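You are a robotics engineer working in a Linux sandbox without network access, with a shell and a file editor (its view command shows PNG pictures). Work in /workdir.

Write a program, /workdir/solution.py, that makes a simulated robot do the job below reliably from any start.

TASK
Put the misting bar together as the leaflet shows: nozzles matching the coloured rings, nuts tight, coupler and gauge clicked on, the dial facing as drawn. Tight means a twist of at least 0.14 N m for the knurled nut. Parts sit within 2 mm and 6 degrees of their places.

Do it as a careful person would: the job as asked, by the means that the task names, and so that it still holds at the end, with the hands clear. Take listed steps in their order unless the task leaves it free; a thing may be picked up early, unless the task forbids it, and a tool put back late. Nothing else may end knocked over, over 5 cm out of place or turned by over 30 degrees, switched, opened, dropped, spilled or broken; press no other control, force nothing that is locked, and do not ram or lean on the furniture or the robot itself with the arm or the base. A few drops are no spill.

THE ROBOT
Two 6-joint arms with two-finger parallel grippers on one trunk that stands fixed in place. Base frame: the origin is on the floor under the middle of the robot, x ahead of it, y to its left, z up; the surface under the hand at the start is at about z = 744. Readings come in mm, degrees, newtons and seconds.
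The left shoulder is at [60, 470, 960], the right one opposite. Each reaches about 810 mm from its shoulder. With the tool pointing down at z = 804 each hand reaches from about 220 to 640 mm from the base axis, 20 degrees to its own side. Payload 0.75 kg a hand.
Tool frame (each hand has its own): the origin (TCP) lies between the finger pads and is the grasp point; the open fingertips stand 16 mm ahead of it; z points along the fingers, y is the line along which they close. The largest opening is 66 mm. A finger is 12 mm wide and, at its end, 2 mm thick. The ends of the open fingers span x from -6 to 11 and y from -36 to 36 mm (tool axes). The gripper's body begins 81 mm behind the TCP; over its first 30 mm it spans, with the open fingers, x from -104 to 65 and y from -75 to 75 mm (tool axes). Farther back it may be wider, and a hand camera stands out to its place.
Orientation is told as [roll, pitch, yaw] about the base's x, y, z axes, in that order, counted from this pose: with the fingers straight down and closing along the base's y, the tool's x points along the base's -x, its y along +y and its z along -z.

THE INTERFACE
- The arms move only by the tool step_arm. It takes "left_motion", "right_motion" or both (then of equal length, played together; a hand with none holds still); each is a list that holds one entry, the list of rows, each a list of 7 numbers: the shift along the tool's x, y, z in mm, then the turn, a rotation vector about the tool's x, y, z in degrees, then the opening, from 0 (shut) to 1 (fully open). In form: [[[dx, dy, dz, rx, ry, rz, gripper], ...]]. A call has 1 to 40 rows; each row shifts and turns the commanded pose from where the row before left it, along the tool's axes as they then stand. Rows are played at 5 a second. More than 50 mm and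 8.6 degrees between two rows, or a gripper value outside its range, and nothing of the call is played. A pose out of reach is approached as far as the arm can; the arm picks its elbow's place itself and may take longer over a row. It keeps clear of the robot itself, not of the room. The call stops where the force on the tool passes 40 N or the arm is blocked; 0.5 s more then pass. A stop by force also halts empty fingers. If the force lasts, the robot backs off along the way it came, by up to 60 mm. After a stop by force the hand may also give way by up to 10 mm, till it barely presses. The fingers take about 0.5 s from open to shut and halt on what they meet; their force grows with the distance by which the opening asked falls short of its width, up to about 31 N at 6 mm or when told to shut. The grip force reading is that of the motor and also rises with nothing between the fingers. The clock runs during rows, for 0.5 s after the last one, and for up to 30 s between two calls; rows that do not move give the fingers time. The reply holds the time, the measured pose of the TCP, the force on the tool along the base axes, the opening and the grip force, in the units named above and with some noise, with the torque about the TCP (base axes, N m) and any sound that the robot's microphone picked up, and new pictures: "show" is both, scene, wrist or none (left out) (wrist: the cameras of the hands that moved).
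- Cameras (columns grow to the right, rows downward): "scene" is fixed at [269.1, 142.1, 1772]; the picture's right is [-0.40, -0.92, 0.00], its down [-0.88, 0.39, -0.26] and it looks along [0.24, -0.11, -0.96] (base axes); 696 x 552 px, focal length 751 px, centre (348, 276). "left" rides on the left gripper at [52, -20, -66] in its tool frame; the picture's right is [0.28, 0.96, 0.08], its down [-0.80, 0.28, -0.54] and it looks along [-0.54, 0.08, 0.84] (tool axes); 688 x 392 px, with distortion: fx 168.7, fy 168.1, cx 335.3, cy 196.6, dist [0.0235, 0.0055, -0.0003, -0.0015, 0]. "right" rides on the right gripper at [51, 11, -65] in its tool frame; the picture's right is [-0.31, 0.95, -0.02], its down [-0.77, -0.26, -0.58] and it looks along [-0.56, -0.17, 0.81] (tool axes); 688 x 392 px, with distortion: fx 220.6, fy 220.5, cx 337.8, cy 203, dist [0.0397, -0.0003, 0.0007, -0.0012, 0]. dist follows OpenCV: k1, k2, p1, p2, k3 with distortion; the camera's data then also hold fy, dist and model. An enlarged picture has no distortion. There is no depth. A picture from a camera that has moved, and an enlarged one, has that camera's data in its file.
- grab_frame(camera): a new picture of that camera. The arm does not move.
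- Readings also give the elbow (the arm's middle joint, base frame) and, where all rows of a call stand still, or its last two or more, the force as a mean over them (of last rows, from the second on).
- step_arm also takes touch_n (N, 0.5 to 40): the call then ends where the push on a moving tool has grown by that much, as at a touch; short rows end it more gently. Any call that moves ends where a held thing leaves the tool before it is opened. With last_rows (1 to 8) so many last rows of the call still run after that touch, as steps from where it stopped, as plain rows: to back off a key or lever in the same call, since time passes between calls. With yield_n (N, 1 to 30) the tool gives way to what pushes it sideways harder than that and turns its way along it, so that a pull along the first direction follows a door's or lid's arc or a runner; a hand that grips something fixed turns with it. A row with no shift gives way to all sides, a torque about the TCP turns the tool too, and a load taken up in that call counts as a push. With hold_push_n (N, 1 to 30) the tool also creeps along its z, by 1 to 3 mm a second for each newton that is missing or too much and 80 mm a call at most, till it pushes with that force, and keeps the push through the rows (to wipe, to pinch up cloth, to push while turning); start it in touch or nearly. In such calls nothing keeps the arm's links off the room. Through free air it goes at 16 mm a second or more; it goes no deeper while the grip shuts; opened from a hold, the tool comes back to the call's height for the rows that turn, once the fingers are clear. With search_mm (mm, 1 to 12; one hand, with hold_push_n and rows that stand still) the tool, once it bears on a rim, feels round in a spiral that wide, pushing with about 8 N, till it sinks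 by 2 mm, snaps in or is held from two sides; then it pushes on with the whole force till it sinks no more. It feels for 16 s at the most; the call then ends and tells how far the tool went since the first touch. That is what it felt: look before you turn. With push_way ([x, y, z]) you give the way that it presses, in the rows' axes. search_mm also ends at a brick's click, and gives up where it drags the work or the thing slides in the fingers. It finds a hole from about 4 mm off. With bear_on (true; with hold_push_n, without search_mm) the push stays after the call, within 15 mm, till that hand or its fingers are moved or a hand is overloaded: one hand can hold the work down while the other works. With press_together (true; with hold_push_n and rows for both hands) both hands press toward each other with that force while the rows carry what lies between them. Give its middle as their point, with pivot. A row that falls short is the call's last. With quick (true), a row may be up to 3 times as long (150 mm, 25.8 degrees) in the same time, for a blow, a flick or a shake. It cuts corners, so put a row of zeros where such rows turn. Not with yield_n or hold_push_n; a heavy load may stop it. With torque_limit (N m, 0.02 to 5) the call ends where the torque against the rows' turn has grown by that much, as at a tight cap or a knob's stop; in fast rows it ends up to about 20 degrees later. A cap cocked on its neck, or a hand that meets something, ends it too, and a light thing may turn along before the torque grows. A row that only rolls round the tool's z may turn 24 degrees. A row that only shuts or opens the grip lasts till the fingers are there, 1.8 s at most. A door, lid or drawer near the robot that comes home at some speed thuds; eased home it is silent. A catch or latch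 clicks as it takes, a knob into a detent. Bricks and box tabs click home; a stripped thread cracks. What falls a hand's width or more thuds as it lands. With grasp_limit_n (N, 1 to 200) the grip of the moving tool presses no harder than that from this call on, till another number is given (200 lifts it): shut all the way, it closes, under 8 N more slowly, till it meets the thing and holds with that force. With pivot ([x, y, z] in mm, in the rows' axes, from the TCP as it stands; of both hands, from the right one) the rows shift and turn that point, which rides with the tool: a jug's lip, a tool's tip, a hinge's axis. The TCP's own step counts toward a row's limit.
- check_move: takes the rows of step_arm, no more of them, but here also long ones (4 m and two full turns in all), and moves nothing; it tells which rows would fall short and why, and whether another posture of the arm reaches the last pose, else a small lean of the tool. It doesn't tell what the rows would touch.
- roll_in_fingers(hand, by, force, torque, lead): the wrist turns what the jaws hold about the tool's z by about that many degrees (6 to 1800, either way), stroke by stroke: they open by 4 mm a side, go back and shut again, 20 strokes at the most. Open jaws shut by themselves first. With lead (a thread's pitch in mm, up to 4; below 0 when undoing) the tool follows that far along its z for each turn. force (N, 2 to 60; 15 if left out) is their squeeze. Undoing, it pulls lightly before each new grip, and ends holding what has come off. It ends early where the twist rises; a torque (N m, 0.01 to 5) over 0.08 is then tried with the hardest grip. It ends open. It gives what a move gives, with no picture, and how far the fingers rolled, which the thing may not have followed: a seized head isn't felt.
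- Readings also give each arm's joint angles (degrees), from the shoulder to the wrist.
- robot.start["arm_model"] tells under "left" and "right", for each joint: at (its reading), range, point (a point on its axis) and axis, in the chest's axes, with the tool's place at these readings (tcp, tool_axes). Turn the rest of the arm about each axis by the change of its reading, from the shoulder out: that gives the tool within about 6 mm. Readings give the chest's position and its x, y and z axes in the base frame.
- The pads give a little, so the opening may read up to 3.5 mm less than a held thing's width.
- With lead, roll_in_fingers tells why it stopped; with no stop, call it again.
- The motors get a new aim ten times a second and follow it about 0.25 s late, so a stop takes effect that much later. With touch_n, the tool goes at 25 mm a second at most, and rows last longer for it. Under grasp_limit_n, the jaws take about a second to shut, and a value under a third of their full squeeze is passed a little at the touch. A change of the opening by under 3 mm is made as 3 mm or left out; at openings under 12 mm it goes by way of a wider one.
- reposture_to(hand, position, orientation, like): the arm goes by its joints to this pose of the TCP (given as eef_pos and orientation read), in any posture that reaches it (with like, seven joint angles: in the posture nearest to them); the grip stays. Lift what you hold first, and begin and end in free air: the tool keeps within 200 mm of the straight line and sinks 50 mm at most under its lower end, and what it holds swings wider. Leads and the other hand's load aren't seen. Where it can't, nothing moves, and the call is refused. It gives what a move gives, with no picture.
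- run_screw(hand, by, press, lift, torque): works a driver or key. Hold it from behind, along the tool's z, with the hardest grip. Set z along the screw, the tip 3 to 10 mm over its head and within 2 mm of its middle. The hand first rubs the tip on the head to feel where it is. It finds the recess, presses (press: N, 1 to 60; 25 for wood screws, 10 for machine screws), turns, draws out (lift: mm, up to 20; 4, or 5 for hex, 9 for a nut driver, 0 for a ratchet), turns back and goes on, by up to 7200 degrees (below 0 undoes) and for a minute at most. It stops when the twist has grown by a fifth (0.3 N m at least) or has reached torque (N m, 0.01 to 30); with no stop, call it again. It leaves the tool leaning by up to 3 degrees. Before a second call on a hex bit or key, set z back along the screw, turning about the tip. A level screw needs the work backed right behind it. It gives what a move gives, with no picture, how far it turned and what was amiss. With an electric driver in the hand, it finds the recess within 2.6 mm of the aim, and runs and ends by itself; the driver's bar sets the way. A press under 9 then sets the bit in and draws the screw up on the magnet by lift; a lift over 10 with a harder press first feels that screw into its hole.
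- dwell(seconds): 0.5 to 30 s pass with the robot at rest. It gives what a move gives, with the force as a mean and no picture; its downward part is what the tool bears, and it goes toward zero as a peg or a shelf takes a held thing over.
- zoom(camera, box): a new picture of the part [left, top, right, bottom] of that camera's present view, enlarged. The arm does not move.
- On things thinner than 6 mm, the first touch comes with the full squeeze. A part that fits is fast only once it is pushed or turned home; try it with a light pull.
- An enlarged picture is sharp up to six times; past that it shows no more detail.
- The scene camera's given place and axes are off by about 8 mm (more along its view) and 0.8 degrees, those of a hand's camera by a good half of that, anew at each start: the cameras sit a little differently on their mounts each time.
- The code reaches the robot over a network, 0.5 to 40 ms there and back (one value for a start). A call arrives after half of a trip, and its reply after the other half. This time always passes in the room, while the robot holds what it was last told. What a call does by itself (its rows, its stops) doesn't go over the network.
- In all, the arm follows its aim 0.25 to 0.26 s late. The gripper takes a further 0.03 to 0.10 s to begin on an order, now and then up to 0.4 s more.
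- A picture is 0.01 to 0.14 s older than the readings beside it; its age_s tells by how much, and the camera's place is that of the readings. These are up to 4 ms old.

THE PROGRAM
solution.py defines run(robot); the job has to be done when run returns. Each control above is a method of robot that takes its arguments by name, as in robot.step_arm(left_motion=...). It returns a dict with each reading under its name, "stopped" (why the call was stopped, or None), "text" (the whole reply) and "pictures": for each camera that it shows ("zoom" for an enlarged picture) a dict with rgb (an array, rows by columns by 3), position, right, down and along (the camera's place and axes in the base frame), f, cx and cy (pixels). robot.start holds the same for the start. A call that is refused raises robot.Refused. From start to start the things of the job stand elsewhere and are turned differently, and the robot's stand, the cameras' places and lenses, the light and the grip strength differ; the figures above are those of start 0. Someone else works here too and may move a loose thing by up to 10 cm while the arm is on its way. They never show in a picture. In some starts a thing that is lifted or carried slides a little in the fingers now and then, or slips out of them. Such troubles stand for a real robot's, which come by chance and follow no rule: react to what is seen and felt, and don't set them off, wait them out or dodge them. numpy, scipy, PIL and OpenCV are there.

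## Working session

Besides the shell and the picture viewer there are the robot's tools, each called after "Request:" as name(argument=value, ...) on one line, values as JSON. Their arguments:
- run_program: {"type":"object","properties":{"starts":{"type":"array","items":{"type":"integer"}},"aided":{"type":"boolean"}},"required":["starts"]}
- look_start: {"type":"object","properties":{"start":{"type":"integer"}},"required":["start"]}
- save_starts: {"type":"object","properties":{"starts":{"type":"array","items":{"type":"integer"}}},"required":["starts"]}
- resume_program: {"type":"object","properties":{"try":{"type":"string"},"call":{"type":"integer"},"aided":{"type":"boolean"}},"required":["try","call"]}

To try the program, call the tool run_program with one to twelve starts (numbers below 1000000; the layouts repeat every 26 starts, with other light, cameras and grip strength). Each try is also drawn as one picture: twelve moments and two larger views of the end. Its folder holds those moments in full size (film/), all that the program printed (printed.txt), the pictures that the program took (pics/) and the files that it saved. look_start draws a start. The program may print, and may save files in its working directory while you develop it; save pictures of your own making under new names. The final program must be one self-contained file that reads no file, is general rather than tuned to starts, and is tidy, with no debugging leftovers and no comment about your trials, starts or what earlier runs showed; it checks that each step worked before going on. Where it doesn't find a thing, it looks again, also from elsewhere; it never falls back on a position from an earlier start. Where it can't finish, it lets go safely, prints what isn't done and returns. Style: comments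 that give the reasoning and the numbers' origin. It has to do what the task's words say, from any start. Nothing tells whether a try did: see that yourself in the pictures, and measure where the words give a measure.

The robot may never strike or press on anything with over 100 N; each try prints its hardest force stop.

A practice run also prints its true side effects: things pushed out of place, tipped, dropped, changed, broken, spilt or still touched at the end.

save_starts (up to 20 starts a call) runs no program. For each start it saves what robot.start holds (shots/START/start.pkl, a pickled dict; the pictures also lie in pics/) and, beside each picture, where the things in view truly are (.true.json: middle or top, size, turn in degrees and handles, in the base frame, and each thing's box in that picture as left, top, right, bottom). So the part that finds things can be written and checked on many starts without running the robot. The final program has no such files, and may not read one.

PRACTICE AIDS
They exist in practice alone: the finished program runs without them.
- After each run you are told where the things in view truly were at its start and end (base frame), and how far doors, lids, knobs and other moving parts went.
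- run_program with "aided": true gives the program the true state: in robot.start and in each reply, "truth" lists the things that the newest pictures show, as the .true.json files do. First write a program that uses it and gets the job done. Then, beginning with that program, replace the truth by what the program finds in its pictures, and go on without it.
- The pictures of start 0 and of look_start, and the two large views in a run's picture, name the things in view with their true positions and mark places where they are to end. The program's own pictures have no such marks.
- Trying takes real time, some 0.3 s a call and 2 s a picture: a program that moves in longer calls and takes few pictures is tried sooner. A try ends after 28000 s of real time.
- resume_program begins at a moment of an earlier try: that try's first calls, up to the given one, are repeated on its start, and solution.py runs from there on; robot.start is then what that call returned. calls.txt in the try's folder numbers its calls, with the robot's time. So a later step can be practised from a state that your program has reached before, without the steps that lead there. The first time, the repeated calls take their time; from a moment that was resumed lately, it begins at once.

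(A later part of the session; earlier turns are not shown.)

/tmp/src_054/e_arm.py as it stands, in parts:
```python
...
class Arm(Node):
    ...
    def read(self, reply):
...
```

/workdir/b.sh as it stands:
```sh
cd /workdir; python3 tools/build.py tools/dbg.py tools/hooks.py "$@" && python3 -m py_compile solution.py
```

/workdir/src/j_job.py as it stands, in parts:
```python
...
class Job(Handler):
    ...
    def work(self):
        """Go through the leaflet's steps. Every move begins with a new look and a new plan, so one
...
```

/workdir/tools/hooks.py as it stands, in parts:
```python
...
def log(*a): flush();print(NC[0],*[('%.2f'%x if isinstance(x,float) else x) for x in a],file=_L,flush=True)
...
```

```bash
cd /workdir && cat src/d_vision.py; cat tools/hooks.py tools/dbg.py | head -120; cat tools/summ.py
```

```text
# ----------------------------------------------------------------------------------------------
# Vision. A thing is measured by drawing its colour boundaries where the belief expects them and
# pulling them onto the edges in the picture.
# ----------------------------------------------------------------------------------------------

COLOURS = {"red": (155, 48, 50), "yellow": (170, 135, 38), "green": (42, 105, 58),
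           "blue": (45, 78, 145), "white": (185, 185, 182), "black": (42, 43, 45),
           "brass": (105, 78, 30), "mesh": (110, 115, 125), "grey": (140, 138, 138),
           "shade": (75, 74, 74), "table": (100, 120, 138)}


def tone(rgb):
    """Log brightness and two log colour ratios. Differences of these don't depend on a camera's
    gain or colour cast; brightness counts a third, since shading changes it."""
    axes = np.array([[0.2, 0.2, 0.2], [0.707, -0.707, 0], [0.408, 0.408, -0.816]], np.float32)
    return np.log(np.asarray(rgb, np.float32) + 10) @ axes.T


TONES = {name: tone(rgb) for name, rgb in COLOURS.items()}
GLINTING = {**TONES, "brass": tone((250, 225, 160))}  # where it mirrors a lamp


def likeness(step, contrast):
    """How well steps in tone match the expected ones, from 0 to 1."""
    full, size = norm(contrast, axis=-1), norm(step, axis=-1) + 1e-6
    along = np.maximum((step * contrast).sum(-1) / full, 0)
    return np.minimum(2.5 * along / full, 1) * (along / size) ** 2


class Picture:
    """An undistorted picture, with the node of the camera that took it."""

    def __init__(self, data, camera):
        self.camera = camera
        self.focal = np.array([data["f"], data.get("fy", data["f"])])
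        self.centre = np.array([data["cx"], data["cy"]]) - 0.5  # counted from a pixel's middle
        self.rgb = np.asarray(data["rgb"], np.float32)
        self.size = np.array(self.rgb.shape[1::-1])
        valid = np.ones(self.rgb.shape[:2], np.float32)
        if "dist" in data:
            lens = np.c_[np.r_[np.diag(self.focal), [[0, 0]]], np.r_[self.centre, 1]]
            maps = cv2.initUndistortRectifyMap(lens, np.array(data["dist"], float), None, lens,
                                               self.rgb.shape[1::-1], cv2.CV_32FC1)
            self.rgb = cv2.remap(self.rgb, *maps, cv2.INTER_LINEAR, borderMode=cv2.BORDER_REPLICATE)
            valid = cv2.remap(valid, *maps, cv2.INTER_NEAREST)
        self.valid = cv2.erode(valid, np.ones((9, 9)), borderValue=0)
        self.tone = tone(cv2.GaussianBlur(self.rgb, (0, 0), 0.7))

    def pixels(self, seen):
        """Where points given in the camera's frame appear."""
        return seen[..., :2] / seen[..., 2:] * self.focal + self.centre

    def rays(self, pixels):
        flat = (np.asarray(pixels, float) - self.centre) / self.focal
        return np.concatenate([flat, np.ones(flat.shape[:-1] + (1,))], -1)

    def project(self, points):
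        seen = apply(inverse(self.camera.pose()), points)
        seen[..., 2] = np.maximum(seen[..., 2], 1)
        return self.pixels(seen)

    def shows(self, pixels):
        return sample(self.valid, pixels[None])[0] > 0.99 if len(pixels) else np.zeros(0, bool)

    def tones_at(self, points):
        """The tone where each point appears; outside the picture, that at its border."""
        pixels = self.project(points).round().clip(0, self.size - 1).astype(int)
        return self.tone[pixels[..., 1], pixels[..., 0]]

    def on_level(self, pixels, height):
        """The points at this height that appear at the given pixels."""
        eye = self.camera.pose()
        rays = self.rays(pixels) @ eye[:3, :3].T
        return eye[:3, 3] + rays * (height - eye[2, 3]) / np.minimum(rays[..., 2:], -1e-3)


def sample(image, pixels):
    """The image at a two-dimensional array of pixel positions."""
    return cv2.remap(image, pixels.astype(np.float32), None, cv2.INTER_LINEAR,
                     borderMode=cv2.BORDER_REPLICATE)


class View:
    """The pieces of some things as one camera sees them."""

    NEAR = 8  # a camera shows nothing that is nearer

    def __init__(self, picture, things, base=None):
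        self.picture = picture
        self.items = list(base.items) if base else []
        to_camera = inverse(picture.camera.pose())
        for thing in things:
            pose = to_camera @ thing.pose()
            for piece in thing.pieces:
                seen = apply(pose, piece.corners)
                if seen[:, 2].max() > self.NEAR:
                    pixels = picture.pixels(np.c_[seen[:, :2], np.maximum(seen[:, 2], 0.1)])
                    low, high = pixels.min(0), pixels.max(0)
                    if (high > 0).all() and (low < picture.size).all():
                        self.items.append((thing, piece, pose, seen, low, high))

    def first_hits(self, pixels):
        """Number of the piece seen at each pixel, -1 for the background."""
        rays = self.picture.rays(pixels)
        depth, hit = np.full(len(pixels), np.inf), np.full(len(pixels), -1)
        boxes = np.array([item[4:] for item in self.items]).reshape(-1, 2, 2)
        overlap = (boxes[:, 0] <= pixels.max(0, initial=-np.inf)) & (boxes[:, 1] >= pixels.min(0, initial=np.inf))
        for number in np.flatnonzero(overlap.all(1)):
            _, piece, pose, _, low, high = self.items[number]
            near = np.flatnonzero(((pixels >= low) & (pixels <= high)).all(1))
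            if len(near):
                normals = piece.planes[:, :3] @ pose[:3, :3].T
                slopes = rays[near] @ normals.T + 1e-12
                depths = (normals @ pose[:3, 3] - piece.planes[:, 3]) / slopes
                enter = np.where(slopes < 0, depths, self.NEAR).max(1)
                leave = np.where(slopes > 0, depths, np.inf).min(1)
                nearer = (enter < leave) & (enter < depth[near])
                depth[near[nearer]], hit[near[nearer]] = enter[nearer], number
        return hit

    def colours(self, hits):
        return np.array([item[1].colour for item in self.items] + ["table"])[hits]

    def rim(self, number, spacing):
        """Evenly spaced points on one piece's silhouette, with their outward normals."""
        seen = self.items[number][3]
        pixels = self.picture.pixels(seen)
        a = cv2.convexHull(pixels.astype(np.float32), returnPoints=False)[:, 0]
        b = np.roll(a, -1)
        sides = pixels[b] - pixels[a]
        lengths = norm(sides, axis=1) + 1e-9
        walked = np.r_[0, np.cumsum(lengths)]
        step = max(2.0, spacing * self.picture.focal[0] / seen[:, 2].mean())
        stops = np.arange(step / 2, walked[-1], max(step, walked[-1] / 300))
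        side = np.searchsorted(walked, stops) - 1
        share = (stops - walked[side]) / lengths[side]
        start, end = seen[a[side]], seen[b[side]]
        share = share * start[:, 2] / (share * start[:, 2] + (1 - share) * end[:, 2])
        normals = sides[side, ::-1] * [1, -1] / lengths[side, None]
        return np.c_[start + share[:, None] * (end - start), normals, np.full(len(side), number)]


class Outline:
    """Visible colour boundaries of some pieces, with one colour for `gap` px on either side."""

    def __init__(self, view, numbers, spacing, gap):
        rims = np.concatenate([np.zeros((0, 6))] + [view.rim(n, spacing) for n in numbers])
        pixels = view.picture.pixels(rims[:, :3])
        shown = view.picture.shows(pixels)
        rims, pixels = rims[shown], pixels[shown]
        probes = np.concatenate([pixels + d * rims[:, 3:5] for d in (-gap, -0.3, 0.3, gap)])
        hits = view.first_hits(probes).reshape(4, -1)
        colours = view.colours(hits)
        keep = ((hits[1] == rims[:, 5]) & (colours[0] == colours[1]) & (colours[2] == colours[3])
                & (colours[1] != colours[2]))
        self.picture, self.count = view.picture, int(keep.sum())
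        self.seen, self.normals, self.pixels = rims[keep, :3], rims[keep, 3:5], pixels[keep]
        inner, outer = colours[1, keep], colours[2, keep]
        self.contrasts = [np.array([tones[a] - tones[b] for a, b in zip(inner, outer)])
                          for tones in [TONES] + [GLINTING] * ("brass" in inner)]
        # Wire mesh and the rack's sides may be lighter or darker than a pale background.
        self.vague = np.isin(inner, ("mesh", "shade")) & np.isin(outer, ("table", "white"))

    def likeness(self, step):
        any_edge = np.minimum(norm(step, axis=-1) / 0.1, 1) * 0.5
        return np.where(self.vague, any_edge, np.max([likeness(step, c) for c in self.contrasts], 0))

    def edges(self, reach):
        """Distance along each normal to the best edge within reach, and its likeness."""
        steps = np.arange(-np.ceil(reach) - 2, np.ceil(reach) + 2.1, 0.5)
        line = self.pixels + steps[:, None, None] * self.normals
        beside = self.normals[:, ::-1] * [0.7, -0.7]
        rgb = (sample(self.picture.rgb, line - beside) + sample(self.picture.rgb, line + beside)) / 2
        tones = tone(rgb)
        match = self.likeness(tones[:-6] - tones[6:])
        slope, steps = norm(rgb[2:-4] - rgb[4:-2], axis=-1), steps[3:-3]
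        peak = (slope[1:-1] >= slope[:-2]) & (slope[1:-1] > slope[2:])
        merit = (match * slope ** 0.5 * np.exp(-0.5 * (steps[:, None] / reach) ** 2))[1:-1] * peak
        best, each = merit.argmax(0) + 1, np.arange(self.count)
        before, top, after = (slope[best + d, each] for d in (-1, 0, 1))
        between = 0.25 * (after - before) / np.maximum(2 * top - before - after, 1e-6)
        return steps[best] + between.clip(-0.25, 0.25), match[best, each] * peak[best - 1, each]


class Fit:
    """One thing fitted to one picture. The belief changes only when the fit is accepted.

    All that matters here is the thing's pose against the camera, so the work is done on those six
    numbers, scaled to unit spread (`move`); `gain` carries them back to the whole belief."""

    def __init__(self, picture, thing, others):
        self.picture, self.thing, self.belief = picture, thing, thing.belief
        # Only the fingers' tips are drawn exactly, and only the leaflet's foot shows against the table.
        self.pieces = thing.pieces[:{"fingers": 2, "leaflet": 4}.get(thing.kind)]
        self.moving = [thing] + [other for other in others if other.parent is thing]
        self.backdrop = View(picture, [other for other in others if other not in self.moving])
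        self.spacing = 2.5 if thing.kind == "bar" else 1.0
        rates = thing.jacobian() - picture.camera.jacobian()
        scaled = rates * np.repeat([1, 500], 3)[:, None]
        spreads, axes = np.linalg.eigh(scaled @ self.belief.cov @ scaled.T)
        self.gain = self.belief.cov @ scaled.T @ axes / np.sqrt(np.maximum(spreads, 1e-6))
        self.rates = rates @ self.gain
        self.move, self.left = np.zeros(6), np.eye(6)
        self.support = self.length = 0.0
        if self.search():
            self.refine()

    def outline(self, gap):
        """The outline at the present estimate, and how its pixels shift with `move`."""
        mean = self.belief.mean
        self.belief.mean = mean + self.gain @ self.move
        view, eye = View(self.picture, self.moving, self.backdrop), self.picture.camera.pose()
        self.belief.mean = mean
        numbers = [n for n, (thing, piece, _, seen, _, _) in enumerate(view.items)
                   if thing is self.thing and piece in self.pieces and seen[:, 2].min() > View.NEAR]
        outline = Outline(view, numbers, self.spacing, gap)
        points = apply(eye, outline.seen)
        speeds = (self.rates[:3].T + np.cross(self.rates[3:].T, points[:, None])) @ eye[:3, :3]
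        depth = outline.seen[:, None, 2:]
        flow = (speeds[..., :2] - speeds[..., 2:] * outline.seen[:, None, :2] / depth) / depth
        return outline, flow * self.picture.focal

    def search(self):
        """Try random poses, ever closer round the best ones, until edges are within reach."""
        dice = np.random.default_rng(0)
        outline, flow = self.outline(1.5)
        if outline.count < 8:
            return False
        scale = self.picture.focal[0] / np.median(outline.seen[:, 2])
        root = 1.4 * np.eye(6)
        for _ in range(6):
            doubt = np.sqrt(np.median(((root.T @ flow) ** 2).sum((1, 2))) / 2)
            if doubt < max(1.2, 0.3 * scale):
                break
            gap = float(np.clip(doubt / 2, 1.5, max(1.5, 3 * scale)))
            wide, wide_flow = self.outline(gap)
            if wide.count >= 8:
                outline, flow = wide, wide_flow
            else:
                outline, flow = self.outline(1.5)
                if outline.count < 8:
                    return False
            tries = dice.normal(size=(400, 6)) * dice.choice([0.4, 1, 1], (400, 1)) @ root.T
            pixels = outline.pixels + np.tensordot(tries, flow, (1, 1))
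            inner, outer = (sample(self.picture.tone, pixels + d * outline.normals) for d in (-gap, gap))
            merit = outline.likeness(inner - outer).mean(1) - 0.003 * ((self.move + tries) ** 2).sum(1)
            best = tries[np.argsort(-merit)[:20]]
            weights = np.exp(-np.arange(20) / 4)
            middle = weights @ best / weights.sum()
            self.move = self.move + middle
            scatter = (best - middle).T * weights @ (best - middle) / weights.sum()
            root = np.linalg.cholesky(scatter + 0.03 * root @ root.T)
        return True

    def refine(self):
        for reach in (1.5, 1.0, 0.6, 0.6):
            outline, flow = self.outline(1.5)
            if outline.count < 8:
                self.support = self.length = 0.0
                return
            scale = self.picture.focal[0] / outline.seen[:, 2]
            offsets, match = outline.edges(reach * max(3.0, np.median(scale)))
            # A seventh unknown takes up the little by which blur makes an outline fatter.
            noise = np.hypot(0.35, 0.08 * scale)
            slopes = np.c_[(flow * outline.normals[:, None]).sum(-1), 0.5 * noise]
            # Neighbouring points share their errors, so all count as a few independent ones.
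            share = min(1.0, (60 if self.thing.kind == "bar" else 25) / outline.count)
            step = np.zeros(7)
            for width in (4, 3, 2, 2):
                misses = (offsets - slopes @ step) / (noise * width * reach / 0.6)
                weights = share * match * (match > 0.2) / (noise * (1 + misses ** 2)) ** 2
                left = np.linalg.inv(np.eye(7) + slopes.T * weights @ slopes)
                step = left @ (slopes.T @ (weights * offsets) - np.r_[self.move, 0])
            self.move, self.left = self.move + step[:6], left[:6, :6]
        found = (np.abs(offsets - slopes @ step) < 3 * noise) & (match > 0.3)
        weights = np.where(outline.vague, 0.2, 1.0)
        self.support = float(weights @ found / weights.sum())
        self.length = float(weights @ np.maximum(self.spacing, 2 / scale))
        self.dbg = outline, found, offsets - slopes @ step  # DBG

    def place(self):
        return nudged(self.thing.place, (self.belief.mean + self.gain @ self.move)[self.thing.slot])

    def accept(self):
        self.belief.mean = self.belief.mean + self.gain @ self.move
        self.belief.cov = self.belief.cov - self.gain @ (np.eye(6) - self.left) @ self.gain.T
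import pickle,time,sys,types,traceback
np.set_printoptions(precision=1,suppress=True,linewidth=220)
_L=open('log.txt','w');NC=[0];_F=[];LAST=[None]
def flush():
    if _F:
        fs=_F[:];_F.clear();p=fs[0][0]
        print(NC[0],'  see',p.camera.name,' '.join('%s%s%.2f/%d'%('+'*bool(t),f.thing.kind[:3],f.support,f.length) for _,f,t in fs if f.length>5),file=_L)
        cv2.imwrite(f'd{NC[0]:04d}.jpg',draw_fit(p,[f for _,f,t in fs]))
def log(*a): flush();print(NC[0],*[('%.2f'%x if isinstance(x,float) else x) for x in a],file=_L,flush=True)
def note_fit(p,f,tag=''): _F.append((p,f,tag))
def note_call(rig,c,r):
    flush();NC[0]+=1;LAST[0]=r
    ex=' | '.join(l for l in r['text'].split('\n') if l.strip() and 'joints allow' not in l and 'stops so far' not in l and not l.startswith(('left_','right_','chest','time_s')))
    if c not in('zoom','grab_frame') and (r['stopped'] or ex): log('TEXT',c,ex[:400])
def _mod():
    m=sys.modules.setdefault(Rig.__module__,types.ModuleType(Rig.__module__));m.__dict__.update({k:v for k,v in globals().items() if isinstance(v,type)})
def save(j,name):
    r=j.robot;j.robot=None;_mod();pickle.dump((j,NC[0]),open(name+'.pkl','wb'));j.robot=r;log('SAVED',name)
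def restore(robot,path):
    _mod();j,NC[0]=pickle.load(open(path,'rb'));j.robot=robot;return j
_T=open('there.txt','w');HYP=[0]
def note_there(part,a,b,c): print(NC[0],HYP[0],part.kind.replace(' ','_'),int(part.place[0,3]),'%.2f %.2f %d'%(a,b,c),file=_T,flush=True)
def draw_fit(pic,fits,sc=1):
    im=cv2.resize((255*(pic.rgb[...,::-1].clip(0,255)/255)**.8).astype(np.uint8),None,fx=sc,fy=sc,interpolation=cv2.INTER_CUBIC)
    for f in fits:
        if not hasattr(f,'dbg'): continue
        o,ok,_=f.dbg
        for u,g in zip(o.pixels,ok): cv2.circle(im,tuple(np.round(((u+.5)*sc-.5)*16).astype(int)),8,(0,255,0) if g else (255,0,255),-1,cv2.LINE_AA,4)
        cv2.putText(im,'%.2f'%f.support,tuple((o.pixels.max(0)*sc).clip(12,pic.size*sc-[30,3]).astype(int)),0,.4,(0,255,255),1)
    return im
"""python3 tools/summ.py RUNPREFIX : only the unusual events of each log"""
import sys,glob,re,numpy as np
num=lambda s:[float(x) for x in re.findall(r'-?\d+\.?\d*',s)]
for d in sorted(glob.glob(f'/workdir/runs/{sys.argv[1]}*')):
    out=[];st=0;nips=[]
    for l in open(d+'/log.txt'):
        l=re.sub(r' +',' ',l.strip()).replace('[ ','[').replace(' ]',']');w=l.split()
        if len(w)<2: continue
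        k=w[1];v=num(l)
        if k=='took' and -3.5<v[-2]-v[-1]<0.5: continue
        if k=='inserted' and -1.5<v[-1]<2: continue
        if k=='seated' and 'True' in l and max(map(abs,v[1:4]))<1.5: continue
        if k=='landed' and v[1]==0 and np.hypot(v[2],v[3])<2.8: continue
        if k=='landed' and np.hypot(v[2],v[3])<2.8: continue
        if k=='LEG' and float(re.search(r'cost (\S+)',l)[1])<17: continue
        if k=='stroke': st+=1;continue
        if k=='nip': nips.append('%d:%.2f'%(len(v)-1,max(v[1:])));continue
        if k=='press': last=l;continue
        if k=='TEXT' and l.endswith(('heard: snap','heard: snap |')): out.append(w[0]+' snap@'+(last.split()[2] if 'last' in dir() else '?'));continue
        if k=='TEXT' and ('stopped in row' in l and 'heard' not in l or 'short by 0.0 mm' in l): continue
        if k=='rims' and v[1]>1.5*v[2]: continue
        if k in('see','land','sink','draw','SAVED') or k=='landed' and v[1]==0: continue
        l=l.replace('; the commanded pose is now the measured one','').replace(' (the readings are from after the stop)','')
        out.append(l[:150])
    print('==',d.split('/')[-1],'strokes',st,*nips);print(' ; '.join(out)[:int(sys.argv[2]) if len(sys.argv)>2 else 1500])
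```

```bash
cd /workdir && cat exp/t_sink2.py; python3 exp/t_sink2.py 2>&1 | tail -30
```

```text
import glob,re,sys,numpy as np
np.set_printoptions(precision=1,suppress=True,linewidth=200)
out=[]
for r in sys.argv[1:]:
  for d in sorted(glob.glob('runs/%s_start*'%r)):
    L=open(d+'/log.txt').read().split('\n');S=[];el=0;th=0
    for l in L:
        v=np.array(re.findall(r'-?\d+\.\d*',l),float)
        if ' land ' in l: el=v[-1];S=[];th=0;side=1 if 'left' in l else -1
        if ' sink ' in l: S.append(v[:3])
        if 'thud' in l: th=1
        if 'inserted nut' in l and S and S[-1][2]<3:
            S=np.array(S);r_=np.hypot(S[:,0],S[:,1]);k=np.where(S[:,2]>3.5)[0][-1]
            u=np.array([.72,-side*.69]);e=np.array([np.interp(2.5,S[::-1,2],S[::-1,i]) for i in (0,1)])
            out.append((el,S[k,2],r_[k],np.hypot(*e),r_[-1],th,abs(e@u),abs(e[0]*u[1]-e[1]*u[0])))
a=np.array(out);print(len(a),'rms radial, tangential',np.sqrt((a[:,6:]**2).mean(0)).round(2).tolist())
for lo,hi in((0,.5),(.5,.8),(.8,1.1),(1.1,1.5),(1.5,9)):
    b=a[(a[:,2]>=lo)&(a[:,2]<hi)];print(lo,hi,len(b),'at2.5',np.sort(b[:,3])[::-1][:9],'thuds',b[:,5].sum())
print(a[a[:,5]>0])
Traceback (most recent call last):
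  File "/workdir/exp/t_sink2.py", line 16, in <module>
    a=np.array(out);print(len(a),'rms radial, tangential',np.sqrt((a[:,6:]**2).mean(0)).round(2).tolist())
                                                                   ~^^^^^^
IndexError: too many indices for array: array is 1-dimensional, but 2 were indexed
```

```bash
cd /workdir && python3 exp/t_sink2.py 057 065 2>&1 | tail -30; python3 - <<'E'
import glob,re,numpy as np
np.set_printoptions(precision=1,suppress=True,linewidth=200)
n=0
for d in sorted(glob.glob('runs/065_start*'))[:3]:
    L=open(d+'/log.txt').read().split('\n');S=[]
    for l in L:
        v=np.array(re.findall(r'-?\d+\.\d*',l),float)
        if ' land ' in l: el=v[-1];S=[];side=1 if 'left' in l else -1
        if ' sink ' in l: S.append(v[:3])
        if 'inserted nut' in l and S:
            S=np.array(S);u=np.array([.72,-side*.69]);t=np.array([-u[1],u[0]])
            print('el%d'%el,' '.join('%.0f:%+.1f/%+.1f'%(s[2],s[:2]@u,s[:2]@t) for s in S))
E
```

```text
120 rms radial, tangential [0.71, 0.41]
0 0.5 33 at2.5 [1.  0.8 0.7 0.7 0.7 0.7 0.6 0.5 0.5] thuds 0.0
0.5 0.8 31 at2.5 [1.4 1.1 0.9 0.8 0.7 0.7 0.7 0.7 0.6] thuds 0.0
0.8 1.1 26 at2.5 [1.2 1.1 0.9 0.8 0.8 0.8 0.8 0.8 0.7] thuds 0.0
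1.1 1.5 17 at2.5 [1.6 1.4 1.3 1.3 1.2 1.1 1.  1.  0.9] thuds 2.0
1.5 9 13 at2.5 [2.4 2.  1.8 1.8 1.8 1.8 1.6 1.5 1.5] thuds 0.0
[[72.   6.2  1.2  1.4  1.7  1.   1.1  0.8]
 [58.4  6.5  1.5  1.6  1.6  1.   1.6  0.1]]
el77 29:-0.6/-1.0 24:-1.1/-1.2 20:-0.0/-0.6 16:+0.3/-0.3 11:+0.1/-0.3 7:+1.0/-0.3 3:+0.1/-0.8 0:-0.1/-0.2
el73 30:+0.1/+0.6 25:-1.4/-0.4 22:-0.6/+0.5 17:-0.3/+0.1 12:-1.1/-0.1 8:-0.8/+0.2 3:-0.1/-0.1 -0:+0.1/-0.0
el72 27:-1.3/-0.1 22:-1.1/-0.2 19:-0.4/+0.1 15:+0.6/+0.3 11:+1.5/-0.3 6:-0.3/-1.1 0:-1.6/-0.6
el69 27:-1.4/-0.7 23:-0.9/-0.5 19:-1.1/-0.5 15:-0.5/-0.5 12:+0.6/-0.4 7:-0.0/-0.1 2:+0.3/-0.3 0:+0.1/-0.1
el80 29:-0.5/+0.9 23:+0.5/+0.6 20:+0.9/+0.8 16:+1.5/+0.9 14:+2.3/+1.1 11:+1.7/+1.2 5:+0.2/+0.8 0:+0.1/-0.2
el73 29:-0.7/+0.3 25:-0.2/+0.4 21:-0.4/+0.1 16:-0.3/-0.4 12:+0.1/-0.1 7:-0.4/+0.1 3:-0.1/-0.1 -1:-0.1/-0.2
el58 33:+0.3/-0.3 29:-0.9/-0.3 27:+0.2/-0.1 22:-0.0/-0.3 18:-0.7/-0.1 15:+0.4/-0.0 11:-0.4/-0.3 6:-0.6/-0.1 0:-0.7/+0.0
el59 29:+0.5/+0.9 26:+0.3/+0.6 22:+0.9/+0.1 15:-0.5/+0.1 11:-0.1/+0.1 6:+0.5/+0.2 3:+0.8/+0.2 -0:+0.8/-0.1
el52 26:-1.6/-0.5 21:-1.3/+0.5 17:+0.3/+0.9 14:+1.3/+0.7 13:+2.1/-0.1 8:+0.9/-0.6 4:+0.2/-1.1 0:+0.4/-0.3
el39 30:-0.7/-0.6 24:-0.8/-0.9 21:-0.8/-1.1 14:-0.7/-1.3 9:+0.2/-1.3 7:+1.2/-0.9 5:+1.3/-0.1 0:+0.1/+0.1
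el58 28:-1.0/-1.7 24:-0.4/-1.6 20:-0.0/-0.6 16:+0.8/-0.2 11:-0.1/-0.4 8:+0.0/+0.3 2:-0.1/+0.4 0:+0.1/+0.2
el62 27:-1.2/-1.3 23:-0.4/-0.8 21:+0.9/+0.1 16:+0.6/+0.1 11:-0.6/-0.4 6:-0.7/-0.8 1:-0.3/-0.1 -0:-0.2/+0.1
el60 30:-0.3/+0.4 25:+0.4/-0.4 22:-0.0/-0.6 17:-0.6/-0.6 11:-0.7/+0.0 6:-1.1/+0.3 2:-0.7/+0.2 -1:-1.2/+1.2
el48 24:-2.0/-0.7 20:-1.8/-0.9 15:-1.0/-1.6 13:+0.8/-1.7 9:+0.5/-0.6 4:-0.1/+0.4 0:+0.3/+0.1
el49 29:-0.1/+0.5 26:-0.1/+0.6 20:+0.1/-0.5 13:-0.6/-0.8 8:-1.1/-1.0 5:+0.2/-0.4 2:+1.3/+0.4 -0:+1.3/+1.0
```

```bash
cd /workdir && python3 - <<'E'
p='src/a_geometry.py';t=open(p).read()
doc='''"""Put the misting bar together as its leaflet shows: a strainer, the nozzle of the ring's colour and a
tight nut on each of the five ports, then the coupler and the gauge clicked onto their stubs.

All things are found and measured by fitting their outlines to the pictures, and the same fits tell
how the arms and cameras truly stand. Each move is planned from the newest look, checked by sight,
touch or sound, and made anew if it didn't work.
"""

'''
if not t.startswith('"""'): open(p,'w').write(doc+t)
E
bash b.sh
```

```text
(no output)
```

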